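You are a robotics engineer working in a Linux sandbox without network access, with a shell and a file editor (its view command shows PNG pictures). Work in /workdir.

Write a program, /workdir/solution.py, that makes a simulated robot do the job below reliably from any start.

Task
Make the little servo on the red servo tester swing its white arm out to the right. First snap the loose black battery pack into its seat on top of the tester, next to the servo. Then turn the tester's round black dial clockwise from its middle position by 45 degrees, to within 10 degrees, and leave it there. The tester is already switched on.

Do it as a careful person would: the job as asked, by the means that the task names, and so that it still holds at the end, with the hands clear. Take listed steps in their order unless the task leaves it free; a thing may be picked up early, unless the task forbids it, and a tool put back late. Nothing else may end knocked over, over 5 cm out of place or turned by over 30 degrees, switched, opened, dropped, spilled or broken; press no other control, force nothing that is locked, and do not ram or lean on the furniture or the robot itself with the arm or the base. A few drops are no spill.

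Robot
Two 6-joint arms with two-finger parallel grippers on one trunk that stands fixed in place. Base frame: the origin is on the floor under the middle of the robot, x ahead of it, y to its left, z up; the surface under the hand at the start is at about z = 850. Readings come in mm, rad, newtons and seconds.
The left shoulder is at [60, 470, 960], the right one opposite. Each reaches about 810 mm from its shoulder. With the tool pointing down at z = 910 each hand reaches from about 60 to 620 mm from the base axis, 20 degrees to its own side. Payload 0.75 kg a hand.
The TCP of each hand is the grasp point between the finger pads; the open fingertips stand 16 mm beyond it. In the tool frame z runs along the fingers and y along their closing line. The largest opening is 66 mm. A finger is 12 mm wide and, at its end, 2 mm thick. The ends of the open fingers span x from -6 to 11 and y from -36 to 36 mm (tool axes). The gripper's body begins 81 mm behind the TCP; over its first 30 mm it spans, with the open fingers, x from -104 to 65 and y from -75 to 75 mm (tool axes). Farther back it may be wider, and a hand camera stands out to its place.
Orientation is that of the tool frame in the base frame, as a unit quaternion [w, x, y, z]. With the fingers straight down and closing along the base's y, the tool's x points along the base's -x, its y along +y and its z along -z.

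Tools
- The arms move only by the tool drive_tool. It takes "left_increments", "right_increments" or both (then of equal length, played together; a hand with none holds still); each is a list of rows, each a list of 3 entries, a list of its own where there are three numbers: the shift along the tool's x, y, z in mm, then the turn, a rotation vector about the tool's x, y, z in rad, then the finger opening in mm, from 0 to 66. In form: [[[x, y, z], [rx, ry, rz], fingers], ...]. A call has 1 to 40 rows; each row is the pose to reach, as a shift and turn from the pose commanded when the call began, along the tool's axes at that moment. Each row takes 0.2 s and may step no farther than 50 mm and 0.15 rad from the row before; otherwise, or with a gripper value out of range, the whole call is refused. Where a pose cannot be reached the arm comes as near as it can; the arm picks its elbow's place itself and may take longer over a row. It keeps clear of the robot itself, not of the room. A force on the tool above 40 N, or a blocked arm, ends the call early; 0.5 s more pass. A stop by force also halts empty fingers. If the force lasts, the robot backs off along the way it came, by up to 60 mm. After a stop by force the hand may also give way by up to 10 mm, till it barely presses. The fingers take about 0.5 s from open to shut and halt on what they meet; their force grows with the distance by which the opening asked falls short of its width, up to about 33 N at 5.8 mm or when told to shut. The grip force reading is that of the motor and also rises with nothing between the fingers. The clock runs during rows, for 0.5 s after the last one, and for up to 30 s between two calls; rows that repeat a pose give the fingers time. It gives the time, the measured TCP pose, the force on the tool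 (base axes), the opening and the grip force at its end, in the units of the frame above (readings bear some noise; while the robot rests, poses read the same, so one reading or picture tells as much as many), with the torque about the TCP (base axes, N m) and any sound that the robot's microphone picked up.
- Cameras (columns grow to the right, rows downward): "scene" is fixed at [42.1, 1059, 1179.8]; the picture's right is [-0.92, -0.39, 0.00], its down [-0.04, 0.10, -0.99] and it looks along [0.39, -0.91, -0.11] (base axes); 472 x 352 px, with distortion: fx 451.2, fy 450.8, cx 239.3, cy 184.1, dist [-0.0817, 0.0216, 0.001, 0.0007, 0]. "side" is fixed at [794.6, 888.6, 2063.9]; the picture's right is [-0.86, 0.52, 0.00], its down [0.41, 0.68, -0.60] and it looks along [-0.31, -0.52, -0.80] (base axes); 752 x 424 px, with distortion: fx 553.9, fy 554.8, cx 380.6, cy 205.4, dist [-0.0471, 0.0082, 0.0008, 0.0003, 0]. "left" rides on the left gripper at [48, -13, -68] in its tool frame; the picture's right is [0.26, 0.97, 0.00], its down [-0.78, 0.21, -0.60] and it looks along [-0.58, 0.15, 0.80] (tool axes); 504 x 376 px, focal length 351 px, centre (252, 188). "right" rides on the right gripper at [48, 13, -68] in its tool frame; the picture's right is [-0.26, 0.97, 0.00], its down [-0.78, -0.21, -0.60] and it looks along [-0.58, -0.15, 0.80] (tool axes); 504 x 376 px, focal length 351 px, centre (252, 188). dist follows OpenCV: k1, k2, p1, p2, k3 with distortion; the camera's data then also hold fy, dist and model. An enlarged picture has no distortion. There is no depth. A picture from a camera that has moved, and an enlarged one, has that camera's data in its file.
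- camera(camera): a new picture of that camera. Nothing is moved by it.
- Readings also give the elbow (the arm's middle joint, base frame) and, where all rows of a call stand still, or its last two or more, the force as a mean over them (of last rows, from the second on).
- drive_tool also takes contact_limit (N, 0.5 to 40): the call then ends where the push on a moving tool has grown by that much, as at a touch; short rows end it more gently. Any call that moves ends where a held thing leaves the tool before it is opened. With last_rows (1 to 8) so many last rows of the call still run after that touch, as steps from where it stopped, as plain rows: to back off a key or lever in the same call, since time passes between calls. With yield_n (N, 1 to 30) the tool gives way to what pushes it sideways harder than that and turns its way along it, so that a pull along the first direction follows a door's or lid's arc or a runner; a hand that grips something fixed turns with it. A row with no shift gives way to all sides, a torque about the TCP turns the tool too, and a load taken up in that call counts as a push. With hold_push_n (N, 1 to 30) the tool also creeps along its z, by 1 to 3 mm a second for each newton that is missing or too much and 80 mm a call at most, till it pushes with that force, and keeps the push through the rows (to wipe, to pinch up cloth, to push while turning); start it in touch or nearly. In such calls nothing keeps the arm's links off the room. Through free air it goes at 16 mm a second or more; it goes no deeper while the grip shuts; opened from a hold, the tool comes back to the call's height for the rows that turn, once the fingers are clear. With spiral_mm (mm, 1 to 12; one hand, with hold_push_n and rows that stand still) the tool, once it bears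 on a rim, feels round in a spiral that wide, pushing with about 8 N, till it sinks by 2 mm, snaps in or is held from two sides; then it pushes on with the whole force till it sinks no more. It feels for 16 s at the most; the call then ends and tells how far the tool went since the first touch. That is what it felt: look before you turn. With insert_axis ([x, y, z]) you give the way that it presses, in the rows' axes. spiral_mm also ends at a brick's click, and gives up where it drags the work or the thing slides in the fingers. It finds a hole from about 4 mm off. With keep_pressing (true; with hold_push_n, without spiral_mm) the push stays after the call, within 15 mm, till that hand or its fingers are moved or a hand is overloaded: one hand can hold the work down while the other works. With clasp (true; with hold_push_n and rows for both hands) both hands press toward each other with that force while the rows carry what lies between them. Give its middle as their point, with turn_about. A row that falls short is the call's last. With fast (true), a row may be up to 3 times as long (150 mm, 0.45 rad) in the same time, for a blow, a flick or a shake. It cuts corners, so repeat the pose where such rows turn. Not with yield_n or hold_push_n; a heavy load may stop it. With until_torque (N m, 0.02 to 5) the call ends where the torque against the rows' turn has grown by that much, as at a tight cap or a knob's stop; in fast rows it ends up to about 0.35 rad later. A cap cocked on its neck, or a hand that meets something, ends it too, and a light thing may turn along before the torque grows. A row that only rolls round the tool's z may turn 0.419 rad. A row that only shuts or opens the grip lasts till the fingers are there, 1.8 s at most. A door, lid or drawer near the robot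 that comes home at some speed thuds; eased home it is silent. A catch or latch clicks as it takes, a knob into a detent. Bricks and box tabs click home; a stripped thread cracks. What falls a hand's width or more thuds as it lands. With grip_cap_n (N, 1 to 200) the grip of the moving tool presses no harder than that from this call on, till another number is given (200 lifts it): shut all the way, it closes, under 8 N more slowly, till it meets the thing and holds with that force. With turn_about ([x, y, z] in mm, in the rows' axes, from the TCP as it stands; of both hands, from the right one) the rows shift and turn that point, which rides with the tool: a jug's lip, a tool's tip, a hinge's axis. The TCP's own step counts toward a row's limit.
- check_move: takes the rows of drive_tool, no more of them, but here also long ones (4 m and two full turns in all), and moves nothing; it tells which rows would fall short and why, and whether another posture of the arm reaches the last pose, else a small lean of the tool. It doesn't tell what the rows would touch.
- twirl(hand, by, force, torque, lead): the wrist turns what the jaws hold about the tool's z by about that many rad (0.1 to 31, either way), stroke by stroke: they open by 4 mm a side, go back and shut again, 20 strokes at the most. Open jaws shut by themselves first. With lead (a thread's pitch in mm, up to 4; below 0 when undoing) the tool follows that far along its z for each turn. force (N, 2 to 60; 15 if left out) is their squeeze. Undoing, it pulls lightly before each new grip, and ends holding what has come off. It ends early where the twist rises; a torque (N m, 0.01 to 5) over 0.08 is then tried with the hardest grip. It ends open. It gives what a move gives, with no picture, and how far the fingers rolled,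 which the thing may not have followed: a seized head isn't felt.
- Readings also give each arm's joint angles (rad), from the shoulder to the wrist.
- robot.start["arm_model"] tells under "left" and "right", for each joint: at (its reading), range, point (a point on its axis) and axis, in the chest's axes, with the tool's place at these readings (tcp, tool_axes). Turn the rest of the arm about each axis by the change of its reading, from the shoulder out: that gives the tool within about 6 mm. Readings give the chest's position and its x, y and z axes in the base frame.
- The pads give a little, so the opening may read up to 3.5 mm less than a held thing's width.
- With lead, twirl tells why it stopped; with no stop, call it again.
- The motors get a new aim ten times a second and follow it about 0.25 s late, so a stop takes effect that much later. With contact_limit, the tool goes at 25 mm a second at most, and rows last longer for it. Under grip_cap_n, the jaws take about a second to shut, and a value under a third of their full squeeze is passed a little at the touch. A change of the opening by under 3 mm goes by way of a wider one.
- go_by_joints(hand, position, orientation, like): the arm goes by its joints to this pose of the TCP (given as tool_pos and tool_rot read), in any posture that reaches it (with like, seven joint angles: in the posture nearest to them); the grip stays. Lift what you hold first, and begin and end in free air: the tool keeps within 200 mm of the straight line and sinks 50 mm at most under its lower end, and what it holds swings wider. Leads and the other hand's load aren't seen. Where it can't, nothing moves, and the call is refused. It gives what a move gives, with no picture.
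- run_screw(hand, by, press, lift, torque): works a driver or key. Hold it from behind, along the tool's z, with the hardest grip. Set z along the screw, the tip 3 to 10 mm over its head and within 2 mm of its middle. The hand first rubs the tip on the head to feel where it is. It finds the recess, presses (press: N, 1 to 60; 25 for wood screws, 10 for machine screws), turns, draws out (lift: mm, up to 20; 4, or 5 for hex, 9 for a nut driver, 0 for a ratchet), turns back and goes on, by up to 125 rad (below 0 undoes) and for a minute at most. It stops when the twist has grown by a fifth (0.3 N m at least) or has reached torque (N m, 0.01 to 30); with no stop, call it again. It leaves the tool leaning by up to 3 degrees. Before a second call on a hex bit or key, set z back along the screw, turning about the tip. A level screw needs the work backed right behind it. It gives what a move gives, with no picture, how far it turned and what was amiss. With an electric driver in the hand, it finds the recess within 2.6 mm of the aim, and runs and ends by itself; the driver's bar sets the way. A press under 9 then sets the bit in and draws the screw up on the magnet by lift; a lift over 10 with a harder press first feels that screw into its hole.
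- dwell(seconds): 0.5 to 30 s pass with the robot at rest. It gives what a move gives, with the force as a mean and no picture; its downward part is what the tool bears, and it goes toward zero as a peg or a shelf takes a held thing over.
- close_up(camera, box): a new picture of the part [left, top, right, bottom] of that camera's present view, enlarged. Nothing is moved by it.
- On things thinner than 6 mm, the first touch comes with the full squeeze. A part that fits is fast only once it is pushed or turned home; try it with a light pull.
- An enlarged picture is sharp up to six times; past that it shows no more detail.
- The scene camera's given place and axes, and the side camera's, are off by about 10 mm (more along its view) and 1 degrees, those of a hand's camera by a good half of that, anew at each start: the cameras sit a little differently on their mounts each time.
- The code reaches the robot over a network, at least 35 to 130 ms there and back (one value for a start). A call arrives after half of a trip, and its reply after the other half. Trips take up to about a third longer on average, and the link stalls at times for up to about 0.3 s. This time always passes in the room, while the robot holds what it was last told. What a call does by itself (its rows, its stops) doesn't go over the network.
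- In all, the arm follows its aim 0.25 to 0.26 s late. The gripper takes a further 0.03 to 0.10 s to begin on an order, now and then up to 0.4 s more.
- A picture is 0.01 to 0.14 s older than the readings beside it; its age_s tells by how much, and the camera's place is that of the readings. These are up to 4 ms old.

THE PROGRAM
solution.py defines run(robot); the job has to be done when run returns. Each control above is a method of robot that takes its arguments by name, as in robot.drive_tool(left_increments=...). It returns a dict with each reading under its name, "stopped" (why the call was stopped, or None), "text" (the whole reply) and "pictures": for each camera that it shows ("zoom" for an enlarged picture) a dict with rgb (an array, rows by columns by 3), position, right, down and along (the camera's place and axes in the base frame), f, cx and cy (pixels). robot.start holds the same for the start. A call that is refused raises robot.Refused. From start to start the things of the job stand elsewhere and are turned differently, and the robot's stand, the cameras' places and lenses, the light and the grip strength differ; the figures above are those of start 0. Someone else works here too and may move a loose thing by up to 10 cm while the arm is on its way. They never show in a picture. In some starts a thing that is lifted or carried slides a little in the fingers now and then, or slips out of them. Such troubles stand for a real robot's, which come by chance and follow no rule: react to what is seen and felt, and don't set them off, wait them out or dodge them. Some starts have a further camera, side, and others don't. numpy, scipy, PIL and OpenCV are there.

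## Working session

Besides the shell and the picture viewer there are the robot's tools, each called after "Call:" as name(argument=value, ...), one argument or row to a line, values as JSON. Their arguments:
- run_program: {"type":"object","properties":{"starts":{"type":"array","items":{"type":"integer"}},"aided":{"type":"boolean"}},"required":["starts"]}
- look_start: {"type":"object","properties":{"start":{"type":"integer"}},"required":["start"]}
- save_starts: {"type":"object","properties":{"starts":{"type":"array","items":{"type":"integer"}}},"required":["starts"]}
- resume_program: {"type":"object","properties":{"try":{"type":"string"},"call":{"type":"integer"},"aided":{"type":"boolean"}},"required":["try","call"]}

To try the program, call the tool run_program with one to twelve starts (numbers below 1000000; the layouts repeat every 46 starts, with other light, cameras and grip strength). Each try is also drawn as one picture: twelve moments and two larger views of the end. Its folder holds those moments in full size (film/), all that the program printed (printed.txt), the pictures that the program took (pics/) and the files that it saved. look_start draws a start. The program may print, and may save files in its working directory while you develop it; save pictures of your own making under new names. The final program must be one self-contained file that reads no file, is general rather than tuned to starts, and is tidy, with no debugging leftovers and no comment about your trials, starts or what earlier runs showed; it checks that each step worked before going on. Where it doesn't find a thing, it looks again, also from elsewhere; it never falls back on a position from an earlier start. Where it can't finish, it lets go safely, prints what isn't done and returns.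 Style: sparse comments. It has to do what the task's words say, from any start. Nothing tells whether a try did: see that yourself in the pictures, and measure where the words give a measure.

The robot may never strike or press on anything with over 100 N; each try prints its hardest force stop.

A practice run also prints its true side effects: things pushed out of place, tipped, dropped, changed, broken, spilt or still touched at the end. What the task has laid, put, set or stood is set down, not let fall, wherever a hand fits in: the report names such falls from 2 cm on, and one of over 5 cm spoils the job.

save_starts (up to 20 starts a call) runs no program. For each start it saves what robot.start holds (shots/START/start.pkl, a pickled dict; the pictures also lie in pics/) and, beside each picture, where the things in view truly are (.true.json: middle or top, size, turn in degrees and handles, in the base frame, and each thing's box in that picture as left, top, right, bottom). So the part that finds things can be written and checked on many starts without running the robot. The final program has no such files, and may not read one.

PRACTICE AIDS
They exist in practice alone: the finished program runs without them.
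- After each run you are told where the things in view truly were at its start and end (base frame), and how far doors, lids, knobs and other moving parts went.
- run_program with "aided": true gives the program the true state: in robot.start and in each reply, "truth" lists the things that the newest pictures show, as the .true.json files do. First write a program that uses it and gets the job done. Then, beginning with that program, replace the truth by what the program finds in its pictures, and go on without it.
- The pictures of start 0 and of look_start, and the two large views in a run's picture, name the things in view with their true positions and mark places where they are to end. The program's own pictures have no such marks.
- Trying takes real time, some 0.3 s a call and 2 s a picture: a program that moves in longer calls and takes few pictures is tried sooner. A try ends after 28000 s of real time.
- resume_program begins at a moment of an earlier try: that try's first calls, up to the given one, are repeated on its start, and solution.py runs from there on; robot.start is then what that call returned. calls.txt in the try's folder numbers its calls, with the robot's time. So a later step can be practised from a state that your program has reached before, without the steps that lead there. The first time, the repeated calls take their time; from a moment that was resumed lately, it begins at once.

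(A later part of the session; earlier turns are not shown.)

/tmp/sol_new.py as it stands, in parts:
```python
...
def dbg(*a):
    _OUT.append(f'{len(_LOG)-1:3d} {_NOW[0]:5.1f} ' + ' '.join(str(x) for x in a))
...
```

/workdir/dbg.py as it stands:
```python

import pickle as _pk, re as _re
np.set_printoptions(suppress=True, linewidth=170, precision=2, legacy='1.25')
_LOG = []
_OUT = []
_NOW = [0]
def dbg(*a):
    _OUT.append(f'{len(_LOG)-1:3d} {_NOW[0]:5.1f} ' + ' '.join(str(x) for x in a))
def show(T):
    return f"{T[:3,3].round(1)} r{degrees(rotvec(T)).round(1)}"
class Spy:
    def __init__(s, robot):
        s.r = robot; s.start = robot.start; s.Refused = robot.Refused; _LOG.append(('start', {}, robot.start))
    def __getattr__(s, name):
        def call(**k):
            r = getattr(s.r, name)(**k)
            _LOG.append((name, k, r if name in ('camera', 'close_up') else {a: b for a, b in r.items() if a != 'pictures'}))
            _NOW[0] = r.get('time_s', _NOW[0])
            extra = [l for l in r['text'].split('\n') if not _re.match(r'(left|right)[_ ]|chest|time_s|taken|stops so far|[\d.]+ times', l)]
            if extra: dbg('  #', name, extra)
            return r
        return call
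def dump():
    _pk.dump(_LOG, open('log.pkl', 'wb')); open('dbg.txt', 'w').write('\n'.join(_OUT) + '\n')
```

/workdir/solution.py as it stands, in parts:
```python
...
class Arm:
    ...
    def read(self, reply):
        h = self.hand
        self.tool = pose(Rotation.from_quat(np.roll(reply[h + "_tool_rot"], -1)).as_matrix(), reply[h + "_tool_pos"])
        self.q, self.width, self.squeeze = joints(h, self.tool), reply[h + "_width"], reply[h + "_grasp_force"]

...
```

```bash
cd /workdir && sed -n 1000,1545p solution.py
```

```text
                before = qs[max(len(qs) - 2, 0)]
                return self.play(qs[1:-1] + [before + (last - before) * share for share in (.5, .8, .95, 1)])
        raise Trouble(f"no free way for the {self.hand} arm")

    def distrust(self, T):
        """Extra cost of the tool poses that are like ones at which this hand has failed more than once."""
        times = sum(norm((T - failed) * [50, 50, 50, 1], axis=(-2, -1)) < 35 for failed in self.failed)
        return np.zeros(len(T)) + 5 * np.maximum(times - 1, 0)

    def park(self, things):
        self.travel(PARKED[self.hand], things, 45)
        self.aim_anew()

    def press(self, depth, force):
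        """Sinks by the shoulder alone, aims each joint so that the hand pushes straight down, and eases off."""
        rise = (forward(self.hand, self.q + 1e-5 * np.eye(6)) - forward(self.hand, self.q))[:, 2, 3] / 1e-5
        shoulder = np.eye(6)[1]
        q = self.q - shoulder * max(depth, 0) / rise[1]
        forces = force * np.array([0, 0, .2, .4, .6, .8, 1, 1, 1, 1, .5, 0])
        self.drive([*self.command(q - forces[:, None] * rise / STIFFNESS, shoulder), self.command(q, 0)])

    def grip(self, opening, force=200):
        self.opening = float(opening)
        if self.drive([self.aim] * 2, grip_cap_n=force):
            self.drive([self.aim] * 2)

    def release(self, opening):
        """Stops pushing, opens and draws back."""
        self.held = self.goal = None
        self.drive([self.command(self.q, 0)])
        self.grip(opening)
        self.line(pulled_in(self.hand, shift(z=12) @ backed(self.tool, LOOK_FROM)))
        if opening < OPEN:
            self.grip(OPEN)

    def view_of(self, reply, blockers):
        picture = reply["pictures"][self.hand]
        view = View(picture, camera_pose(picture, apply(self.tool, CAMERA_AT[self.hand])),
                    [(self.tool, finger_boxes(self.width)), *blockers])
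        if self.width > OPEN - 1 and len(self.finger_images) < 3:
            self.finger_images.append(blur(np.log(view.rgb.sum(2) + 20), 1))
            self.camera_at = CAMERA_AT[self.hand] - fingers_offset(view, self.tool, np.mean(self.finger_images, 0))
        view.at[:3, 3] = apply(self.tool, self.camera_at)
        return view

    def look(self, blockers=()):
        return self.view_of(self.link.call("camera", camera=self.hand), blockers)

    def close_up(self, view, T, box):
        """An enlarged view of the box of a thing at T."""
        uv = np.clip(view.project(lattice([box], 999), T), 0, view.size)
        size = view.size * np.clip(((uv.max(0) - uv.min(0) + 12) / view.size).max(), 1 / 6, 1)
        corner = np.clip((uv.max(0) + uv.min(0) - size) / 2, 0, view.size - size)
        reply = self.link.call("close_up", camera=self.hand, box=[int(v) for v in np.r_[corner, corner + size]])
        return View(reply["pictures"]["zoom"], view.at, view.blockers)


# ---------------------------------------------------------------- the job

DIAL_GOAL, DIAL_TOLERANCE, DIAL_PLAY = radians([45, 5, 1.5])
CARRY_ROOM, MARGIN = 24, 14
DOWN = np.array([0, 0, -1.])
LOOKOUTS = grid(400, 680, -450, 450, 140, TABLE).reshape(-1, 3)
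PECKS = grid(-6, 6, -6, 6, .4)[..., :2]
SLIPS = shift(z=range(-8, 25, 8))[:, None, None] @ ry(radians(range(-30, 31, 15)))[:, None] @ rz(radians([-7, 0, 7]))


class Job:
    def __init__(self, robot):
        self.link = Link(robot)
        self.arms = {hand: Arm(self.link, hand) for hand in SIDE}
        self.arm = None
        self.tester = self.grabbed_at = None
        self.dragged = np.eye(4)
        self.pack, self.box, self.label, self.way_back = None, PACK_BOX, "up", None
        self.ground = np.zeros(GROUND.shape[:2])
        self.may_be_tipped, self.seated, self.dial = False, False, None
        self.margin = MARGIN

    def things(self, pack=True):
        known = [(self.tester, TESTER_BOXES + SWUNG_HORN if abs(self.dial or 0) > .1 else TESTER_BOXES)]
        known += [(self.pack, [self.box])] * (pack and (self.arm is None or self.arm.held is None))
        return [(at, boxes) for at, boxes in known if at is not None]

    def pack_rides(self):
        return self.pack is not None and self.pack[2, 3] > TESTER_TOP + 5

    def level_under(self, T):
        return TESTER_TOP if (abs(apply(inv(self.tester), T[:3, 3])[:2]) < CASE[0][1:4:2]).all() else TABLE

    def clutter(self):
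        X = GROUND[self.ground < 0]
        return X[np.all([distance(X, at, boxes) > 15 for at, boxes in self.things()], 0)]

    def distrust(self, T):
        return np.stack([arm.distrust(T) for arm in self.arms.values()])

    def use(self, hand):
        if self.arm not in (None, self.arms[hand]):
            self.arm.park(self.things())
        self.arm = self.arms[hand]
        return self.arm

    def park(self):
        for arm in [self.arm] if self.arm else self.arms.values():
            with suppress(Trouble):
                arm.park(self.things())

    # ------------------------------------------------------------ finding things

    def look_at(self, target, far, direction=DOWN):
        """A view of the target from about that direction, or None where no hand gets there."""
        costs = both_hands(view_costs, target, direction, far)
        for cost, (hand, arm) in zip(costs, self.arms.items()):
            cost += abs(joints(hand, view_poses(hand, target, far)) - arm.q).max(1) / 6 + .5 * (arm is not self.arm)
        if not (best := cheapest(costs)):
            return None
        self.use(best[0]).travel(view_poses(best[0], target, far)[best[1]], self.things(), 40)
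        return self.arm.look()

    def look_around(self, near):
        """Views of the table, first of where the thing last was and then of what hasn't been seen."""
        targets = np.vstack([LOOKOUTS.mean(0) if near is None else np.r_[near[:2, 3], TABLE], LOOKOUTS])
        around = targets[:, None] + grid(-60, 60, -60, 60, 20).reshape(-1, 3)
        far, seen = norm(targets - targets[0], axis=1), np.zeros(around.shape[:2], bool)
        for _ in targets:
            k = np.argmin(far + 400 * seen.mean(1))
            far[k] = inf
            if view := self.look_at(targets[k], 380):
                seen |= view.shows(around)
                yield view

    def note_tester(self, T):
        """Takes a sighting of the tester; gives the correction that levels the hand's readings."""
        C = levelling(T, self.arm.tool[:3, 3], TESTER_TOP)
        if self.pack_rides():
            self.pack = C @ T @ inv(self.tester) @ self.pack
        self.tester = C @ T
        if self.grabbed_at is not None:
            self.dragged, self.grabbed_at = self.dragged @ inv(self.grabbed_at) @ self.tester, None
        return C

    def tester_model(self):
        return LOADED_TESTER if self.link.snapped else BARE_TESTER

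    def spot_tester(self, view):
        """Tells whether the view shows the tester, and if so levels the view by it."""
        if (T := search_tester(view, self.tester_model())) is not None:
            C = self.note_tester(T)
            view.at, view.blockers = C @ view.at, [(C @ at, boxes) for at, boxes in view.blockers]
        return T is not None

    def note_ground(self, view, things):
        seen = bare_ground(view, things)
        self.ground = np.where(seen, seen, self.ground)

    def spot_box(self, view, tester_seen, near=None):
        """Something like the pack, on the table or else on the tester."""
        def allowed(X):
            reach = np.min([norm(X - at, axis=-1) for at in SHOULDER.values()], 0)
            return (reach < 790) & (near is None or near_to(near, 60)(X))

        def beside(X):
            return allowed(X) & (distance(X, self.tester @ shift(z=10), CASE) > (8 if tester_seen else 35))

        def on_top(X):
            free = (distance(X, self.tester @ shift(z=35), CASE) < 1) & (distance(X, self.tester, SERVO + DIAL) > 14)
            off_seat = distance(X, self.tester @ SEATED, [(0,) * 6]) > 30 * seat_is_bare(view, self.tester)
            return allowed(X) & free & off_seat

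        return (search_box(view, TABLE, self.things(False), beside)
                or tester_seen and search_box(view, TESTER_TOP, [], on_top))

    def examine(self, T):
        """Looks at what may be the pack from nearer, to learn where it is and which way its label faces."""
        if not (view := self.look_at(T[:3, 3], 240)):
            return False
        T, box, score = self.spot_box(view, self.spot_tester(view), T) or (T, None, 0)
        flat = shift(*T[:2, 3], TABLE + PACK_BOX[5] + 15 * (T[2, 3] > TESTER_TOP))
        zoom = self.arm.close_up(view, flat, (-60, 60, -60, 60, 0, 30))
        if (upright := search_label(zoom, variants(view, flat, (0, 20), range(0, 360, 10)), 40)) is not None:
            lying = shift(*upright[:2, 3], self.level_under(upright) + PACK_BOX[5]) @ rz(yaw(upright))
            self.pack, self.box, self.label = upright if tilt(upright) > .2 else lying, PACK_BOX, "up"
            self.may_be_tipped = False
        elif not (box and self.may_be_tipped and self.examine_side(T, box, score)):
            return False
        self.note_ground(view, self.things() + [(self.tester, [(-90, 90, -77, 77, -30, 15)])])
        return True

    def examine_side(self, T, box, score):
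        """Makes sure of a tipped pack by a slanting look; if it stands, its label is to face along its -x."""
        for pack in sorted((T, T @ rz(pi)), key=lambda U: -U[0, 0]):
            view = self.look_at(pack[:3, 3], 270, pack[:3, :3] @ [.7, 0, -.7])
            if view and (found := search_box(view, T[2, 3] - box[5], [], near_to(T, 45), [box], T)):
                if found[2] > score + .1 and abs(sin(yaw(found[0]) - yaw(T))) > .4:
                    return self.examine_side(*found)
                face = pose(pack[:3, :3], found[0][:3, 3]) @ ry(-pi / 2)
                zoom = self.arm.close_up(view, face, (-35, 35, -35, 35, 0, 15))
                faces = search_label(zoom, variants(view, face, (-15, 0, 15), range(0, 360, 90)), 18) is not None
                self.pack, self.box = pack if faces else pack @ rz(pi), box
                self.label = "down" if box == FLAT_BOX else "side"
                return True
        return False

    def in_seat(self, T):
        D = inv(self.tester @ SEATED) @ T
        return self.link.snapped and norm(D[:2, 3]) < 7 and abs(yaw(D)) < .2

    def check_seat(self, view):
        seat = self.tester @ SEATED
        zoom = self.arm.close_up(view, seat, (-30, 30, -30, 30, 0, 15))
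        T = search_label(zoom, variants(view, seat, (-8, 0, 8), 0), 8)
        return T is not None and self.in_seat(T)

    def check_dial(self, view, tester):
        zoom = self.arm.close_up(view, tester @ shift(*DIAL_AT), (-16, 16, -16, 16, 10, 18))
        if (angle := read_dial(zoom, tester)) is not None:
            self.dial = angle
        return angle is not None

    def leads(self, view):
        """Places where the pack may be, the likeliest first."""
        leads = [self.spot_box(view, True)]
        if self.pack is None:
            leads += [self.spot_box(arm.first_view, False) for arm in self.arms.values()]
        else:
            leads += [(self.pack, self.box, inf)]
        yield from sorted(filter(None, leads), key=lambda lead: -lead[2])
        yield from (self.spot_box(view, self.spot_tester(view)) for view in self.look_around(self.pack))

    def survey(self):
        view = next(filter(self.spot_tester, self.look_around(self.tester)), None)
        if view is None:
            raise Trouble("the tester is nowhere to be seen")
        self.seated = self.link.snapped and self.check_seat(view)
        if self.seated:
            self.pack, self.box, self.label = self.tester @ SEATED, PACK_BOX, "up"
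            self.note_ground(view, self.things())
            self.check_dial(view, self.tester)
            return
        self.note_ground(view, self.things(False))
        if not any(found and self.examine(found[0]) for found in self.leads(view)):
            self.may_be_tipped = True
            raise Trouble("the pack is nowhere to be seen")
        self.seated = self.label == "up" and self.in_seat(self.pack)

    # ------------------------------------------------------------ coming up to things

    def see_tester(self, guess, by_pack=False):
        loose = self.pack_rides() and not self.link.snapped
        view = self.view = self.arm.look([(guess @ inv(self.tester) @ self.pack, [self.box])] if loose else [])
        T = search_tester(view, self.tester_model(), guess)
        if T is None and by_pack:
            T = search_label(view, variants(view, guess @ SEATED, (-15, 0, 15), (-10, 0, 10)), 25)
            T = None if T is None else T @ inv(SEATED)
        if T is None:
            raise Trouble("the tester is not where it was")
        self.note_tester(T)
        return T

    def see_pack(self, guess):
        view, T = self.arm.look(), None
        if self.label == "up":
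            T = search_label(view, guess, 8)
            if T is None:
                T = search_label(view, variants(view, guess, (-15, 0, 15), (-10, 0, 10)), 45)
        elif found := search_box(view, self.pack[2, 3] - self.box[5], [], near_to(guess, 45), [self.box], guess):
            period = pi if self.label == "side" else pi / 2
            T = found[0] @ rz(period * round(wrap(yaw(guess) - yaw(found[0])) / period))
        if T is None:
            raise Trouble("the pack is not where it was")
        self.pack = T if tilt(self.pack) > .2 else shift(*T[:2, 3], self.pack[2, 3]) @ rz(yaw(T))
        return T

    def close_in(self, hand, at, grips, costs, see, distances):
        """Measures a thing anew from each of the distances; gives its pose and the index of the best grip."""
        arm, k, things, known = self.use(hand), None, self.things(), at
        for far in distances:
            cost = costs(at) + arm.distrust(known @ grips)
            cost += 0 if k is None else 3 * norm(grips - grips[k], axis=(1, 2)).clip(0, 1)
            if cost.min() == inf:
                raise OutOfReach(f"the {hand} hand finds no grip within reach")
            k = cost.argmin()
            arm.goal = known @ grips[k]
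            far = next((more for more in range(far, 80, 4) if clearance(
                backed(arm.goal, more), things, gripper_points(OPEN)) > far / 5), 80)
            arm.travel(backed(at @ grips[k], far), self.things(), 30, at @ grips[k])
            guess, at = at, see(at)
            if (np.array(apart(guess, at)) > (50, .35)).any():
                raise Trouble("something has been moved")
        if abs(arm.q[5] + wrap(joints(hand, at @ grips[k])[5] - arm.q[5])) > HIGH[5] + .16:
            raise OutOfReach(f"the {hand} wrist can't turn far enough")
        return at, k

    # ------------------------------------------------------------ the pack

    def pick(self, hand, costs):
        pack, k = self.close_in(hand, self.pack, GRASPS, lambda at: costs + arm_cost(hand, at @ GRASPS, 0),
                                self.see_pack, (80, 30))
        arm = self.arm
        arm.grip(PACK_OPENING)
        arm.line(pack @ GRASPS[k])
        arm.grip(0)
        if min(abs(arm.width + 1 - side) for side in (30, 44, 48)) > 3.5:
            raise Trouble("the fingers didn't close on the pack")
        arm.held, arm.goal, self.way_back = inv(arm.tool) @ pack, None, (arm.tool, self.bottom(pack))
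        arm.line(pulled_in(hand, shift(z=20) @ arm.tool))
        if self.label == "up":
            self.check_held(arm.look())
        return k

    def check_held(self, view):
        arm = self.arm
        if (T := search_label(view, arm.tool @ SLIPS @ arm.held, 12)) is None:
            raise Trouble("the pack can't be made out between the fingers")
        arm.held = inv(arm.tool) @ T

    def bottom(self, pack):
        return apply(pack, lattice([self.box], 99))[:, 2].min()

    def set_down(self, tool, level):
        """Lowers the pack onto that level, with the hand in the given pose but for its height."""
        arm = self.arm

        def above(z):
            return shift(z=level + z - self.bottom(tool @ arm.held)) @ tool

        arm.travel(above(30), self.things(), CARRY_ROOM, tool)
        if self.label == "up":
            with suppress(Trouble):
                self.check_held(arm.look())
        arm.line(pulled_in(arm.hand, above(7)))
        arm.press(arm.tool[2, 3] - above(-3)[2, 3], 6)
        self.pack, self.way_back = above(0) @ arm.held, None
        arm.release(PACK_OPENING)

    def move_pack(self, picks, wishes, tip_over):
        """Picks the pack and sets it down elsewhere, tipped toward its far side if asked."""
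        holds, box = (TIPPED, STANDING_BOX if self.label == "down" else FLAT_BOX) if tip_over else (GRASPS, self.box)
        known = sample(blur(self.ground != 0, 8), (SPOTS[None, :, :2] - GROUND[0, 0, :2]) / CELL)[0] > .45
        free = norm(SPOTS[:, None] - self.clutter(), axis=-1).min(1, initial=inf) > 55
        free &= distance(SPOTS, self.tester, CASE) > 65
        for spots in (SPOTS[free & known], SPOTS[free]):
            plan = plan_set_down(spots, box[5], self.pack, picks, holds, wishes, self.things(False), self.margin + 15)
            if plan:
                break
        else:
            raise NoPlan("no way to move the pack")
        hand, k, place = plan
        taken = self.pick(hand, grasps_like(k, picks[list(SIDE).index(hand)]))
        self.may_be_tipped |= tip_over
        self.set_down(place @ holds[k] @ inv(GRASPS[k]) @ GRASPS[taken], TABLE)

    def seat_pack(self, hand, picks):
        """Measures the seat with the empty hand in its working posture, then fetches the pack."""
        tester, k = self.close_in(hand, self.tester, SEATED @ GRASPS,
                                  lambda at: picks + seat_costs(hand, at, self.margin / 2),
                                  self.see_tester, (80, 40, 15))
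        self.arm.line(pulled_in(hand, backed(self.arm.tool, 45)))
        self.pick(hand, grasps_like(k, picks + seat_costs(hand, tester, 0)))
        self.press_home(tester)

    def press_home(self, tester):
        """Presses the pack where its sockets are likeliest to meet the studs, until it snaps."""
        arm = self.arm

        def over(z, offset=(0, 0)):
            return tester @ shift(*offset, z) @ SEATED @ inv(arm.held)

        arm.travel(over(30), self.things(), CARRY_ROOM, over(0))
        chance, drift = np.exp(-norm(PECKS, axis=-1) ** 2 / 8), np.zeros(2)
        for _ in range(10):
            view = arm.look()
            self.check_held(view)
            view.blockers.append((arm.tool @ arm.held, [(-23, 23, -25, 25, -16, 16)]))
            if (tester := refit_tester(view, tester)) is None:
                raise Trouble("the tester is not where it was")
            if clearance(self.tester @ inv(tester) @ over(0), self.things(), gripper_points(round(arm.width))) < -3:
                raise Trouble("the pack has slid too far in the fingers")
            target = PECKS.reshape(-1, 2)[blur(chance, 2).argmax()]
            arm.line(over(18, target - drift))
            arm.line(over(6, target - drift))
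            landed = inv(tester @ SEATED) @ arm.tool @ arm.held
            arm.press(landed[2, 3] - 2, 10)
            if self.link.snapped:
                self.pack, self.way_back, self.margin = self.tester @ SEATED, None, MARGIN
                return arm.release(PACK_OPENING)
            drift += .6 * (landed[:2, 3] - target)
            chance *= 1 - .9 * np.exp(-(norm(PECKS - landed[:2, 3], axis=-1) / 1.7) ** 4)
            arm.line(pulled_in(arm.hand, over(28)))
        raise Trouble("the pack didn't snap in")

    def work_on_pack(self):
        self.link.snapped = False
        picks = grasp_room(self.pack, self.things(False)) + both_hands(arm_cost, self.pack @ GRASPS, self.margin)
        picks += self.distrust(self.pack @ GRASPS)
        if self.label == "up":
            wishes = both_hands(seat_costs, self.tester, self.margin) + self.distrust(self.tester @ SEATED @ GRASPS)
        else:
            wishes = np.tile(np.where((LEANS > .6) & ((HEADINGS == 0) | (self.label == "down")), 0, inf), (2, 1))
        best = cheapest(picks + wishes)
        if best and self.label == "up" and not self.pack_rides():
            self.seat_pack(best[0], picks[list(SIDE).index(best[0])])
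        elif best and self.label != "up":
            self.move_pack(picks + wishes, None, True)
        else:
            self.move_pack(picks, wishes, False)

    # ------------------------------------------------------------ the tester

    def slide_tester(self, goals, by_pack):
        """Slides the tester to the first of the goals that it can."""
        room, obstacles = handle_costs(self.tester, self.things(), by_pack), self.clutter()
        distrust = self.distrust(self.tester @ SLIDE_GRIPS)
        if not self.pack_rides():
            obstacles = np.vstack([obstacles, apply(self.pack, lattice([self.box], 20))])
        for goal in itertools.islice(goals, 300):
            move = inv(self.tester) @ goal
            best = cheapest(room + distrust + both_hands(slide_costs, self.tester, move, self.margin / 2))
            if best and in_the_way(obstacles, self.tester, goal).sum() < (5 if self.margin else 30):
                break
        else:
            raise NoPlan("no way to slide the tester")
        hand = best[0]
        tester, k = self.close_in(hand, self.tester, SLIDE_GRIPS, lambda at: room + slide_costs(hand, at, move, 0),
                                  partial(self.see_tester, by_pack=self.seated), (80, 30))
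        arm = self.arm
        arm.grip(SLIDE_OPENINGS[k])
        arm.line(tester @ SLIDE_GRIPS[k])
        self.grabbed_at = self.tester
        arm.grip(OPEN * BY_WALL[k], 20)
        if arm.width < 14:
            raise Trouble("the fingers didn't get hold of the tester")
        end = tester @ move @ SLIDE_HOLDS[k]
        stages = int(apart(arm.tool, end)[0] / 15) + 1 if BY_PACK[k] else 1
        for T in between(arm.tool, shift(z=-1) @ end, np.arange(1, stages + 1) / stages):
            if BY_PACK[k]:
                self.keep_seated()
            arm.line(pulled_in(hand, T, 1), free=False)
        guess = arm.tool @ inv(SLIDE_HOLDS[k])
        if BY_PACK[k]:
            self.keep_seated()
        arm.release(SLIDE_OPENINGS[k])
        self.see_tester(guess, self.seated)

    def keep_seated(self):
        if not self.link.snapped:
            self.arm.press(3, 10)
        if not self.link.snapped:
            raise Trouble("the pack has come loose")

    def turn_dial(self):
        angle = (self.dial or 0) - DIAL_GOAL
        distrust = self.distrust(self.tester @ DIAL_GRIPS)
        best = cheapest(both_hands(stroke_costs, self.tester, angle, self.margin) + distrust[:, None])
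        if not best:
            raise Trouble("the dial is out of reach")
        hand = best[0]
        tester, k = self.close_in(hand, self.tester, DIAL_GRIPS, lambda at: stroke_costs(hand, at, angle, 0).min(0),
                                  self.see_tester, (80, 32))
        arm = self.arm
        if self.check_dial(self.view, tester) and abs(self.dial - DIAL_GOAL - angle) > radians(8):
            return
        part = DIAL_STEP * (stroke_costs(hand, tester, angle, 0)[:, k].argmin() + 1.5)
        part = np.clip((self.dial or 0) - DIAL_GOAL, -part, part) + DIAL_PLAY * np.sign(angle)
        arm.grip(DIAL_OPENING)
        arm.line(tester @ DIAL_GRIPS[k])
        arm.grip(0, 12)
        if not 16 < arm.width < 30:
            raise Trouble("the fingers didn't close on the dial")
        axis, start = tester @ shift(*DIAL_AT), arm.tool
        turns = np.linspace(0, part, int(abs(part) / radians(3)) + 3)[1:]
        arm.follow([pulled_in(hand, T, 1) for T in shift(z=-1) @ axis @ rz(turns) @ inv(axis) @ start], free=False)
        self.dial = (self.dial or 0) - yaw(inv(axis) @ arm.tool @ inv(start) @ axis)
        arm.release(DIAL_OPENING)

    # ------------------------------------------------------------ all of it

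    def dial_is_set(self):
        return self.dial is not None and abs(self.dial - DIAL_GOAL) < DIAL_TOLERANCE

    def undone(self):
        wants = [("the pack is not snapped into its seat", self.seated),
                 ("the dial is not at 45 degrees", self.dial_is_set()),
                 ("the tester is not back in its place", displacement(self.dragged) < 1)]
        return [what for what, done in wants if not done]

    def step(self):
        home = self.tester @ inv(self.dragged)
        if self.seated and self.dial_is_set():
            return self.slide_tester(ways_back(self.tester, home), by_pack=not self.margin)
        room = grasp_room(self.pack, self.things(False))

        def in_reach(tester, margin):
            if self.seated:
                return dial_in_reach(tester, margin)
            picks = room + both_hands(arm_cost, tester @ inv(self.tester) @ self.pack @ GRASPS, margin)
            return (picks.min() < inf or not self.pack_rides()) and seat_in_reach(tester, margin)

        if not in_reach(self.tester, self.margin):
            try:
                places = nearer_places(self.tester, home, self.seated, self.margin + 10)
                return self.slide_tester((T for T in places if in_reach(T, self.margin + 10)), by_pack=self.seated)
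            except NoPlan:
                self.margin = 0
        return self.turn_dial() if self.seated else self.work_on_pack()

    def let_go(self):
        """Sets down what is held, opens the fingers and takes the hand away."""
        if not (arm := self.arm):
            return
        if arm.goal is not None:
            arm.failed.append(arm.goal)
            arm.goal = None
        for back in (True, True, False):
            with suppress(Trouble):
                if arm.held is not None and not self.link.snapped:
                    self.set_down(*self.way_back if back else (arm.tool, self.level_under(arm.tool)))
        if self.way_back:
            self.pack = shift(*arm.tool[:2, 3], self.level_under(arm.tool) + PACK_BOX[5])
            self.way_back, self.may_be_tipped = None, True
        with suppress(Trouble):
            if arm.opening < OPEN or arm.tool[2, 3] < TESTER_TOP + 70:
                arm.release(np.clip(arm.width + 14, DIAL_OPENING, OPEN))


def run(robot):
    job, setbacks = Job(robot), []
    job.park()
    for _ in range(30):
        try:
            job.survey()
            if not job.undone():
                break
            job.step()
        except (Trouble, ValueError, cv2.error) as trouble:
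            setbacks.append(trouble)
            job.margin = 0 if isinstance(trouble, NoPlan) else min(job.margin + 5 * isinstance(trouble, OutOfReach), 25)
            job.let_go()
            if len(setbacks) > 8:
                break
    job.park()
    if job.undone():
        print("Not done:", "; ".join(job.undone()), *[f"({trouble})" for trouble in setbacks[-1:]])
    else:
        print("Done.")
```

```bash
cd /workdir && cat build.py
```

```text
import sys,re
parts=[open(f'src/{n}.py').read() for n in ('p1_geom','p2_shapes','p3_vis','p4_plan','p5_arm','p6_job')]
code='\n'.join(parts)
if 'final' in sys.argv:
    code='\n'.join(l for l in code.split('\n') if not l.strip().startswith('dbg('))
else:
    code=code.replace('\ndef run(robot):','\ndef run_job(robot):')+open('dbg.py').read()+(open(sys.argv[1]).read() if len(sys.argv)>1 else '')+'''
def run(robot):
    try: run_job(Spy(robot))
    except Exception:
        import traceback; dbg(traceback.format_exc()); print('CRASH', traceback.format_exc()[-300:])
    dump()
'''
open('solution.py','w').write(code)
```

```bash
cd /workdir && python3 - <<'E'
s=open('build.py').read()
s=s.replace("""if not l.strip().startswith('dbg('))
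""","""if not l.strip().startswith('dbg('))
    code=re.sub(r'\\n{4,}','\\n\\n\\n',code)
""")
open('build.py','w').write(s)
E
python3 build.py final && wc solution.py && python3 -c "
import time;t=time.time()
import solution;print(time.time()-t)" && cp solution.py old/final_032.py && md5sum solution.py; python3 -m pyflakes solution.py 2>&1 | head
```

```text
 1543  9684 75242 solution.py
2.2517435550689697
f837f5f21fbba7c46fc4992fba8aed27  solution.py
python3.13: No module named pyflakes
```

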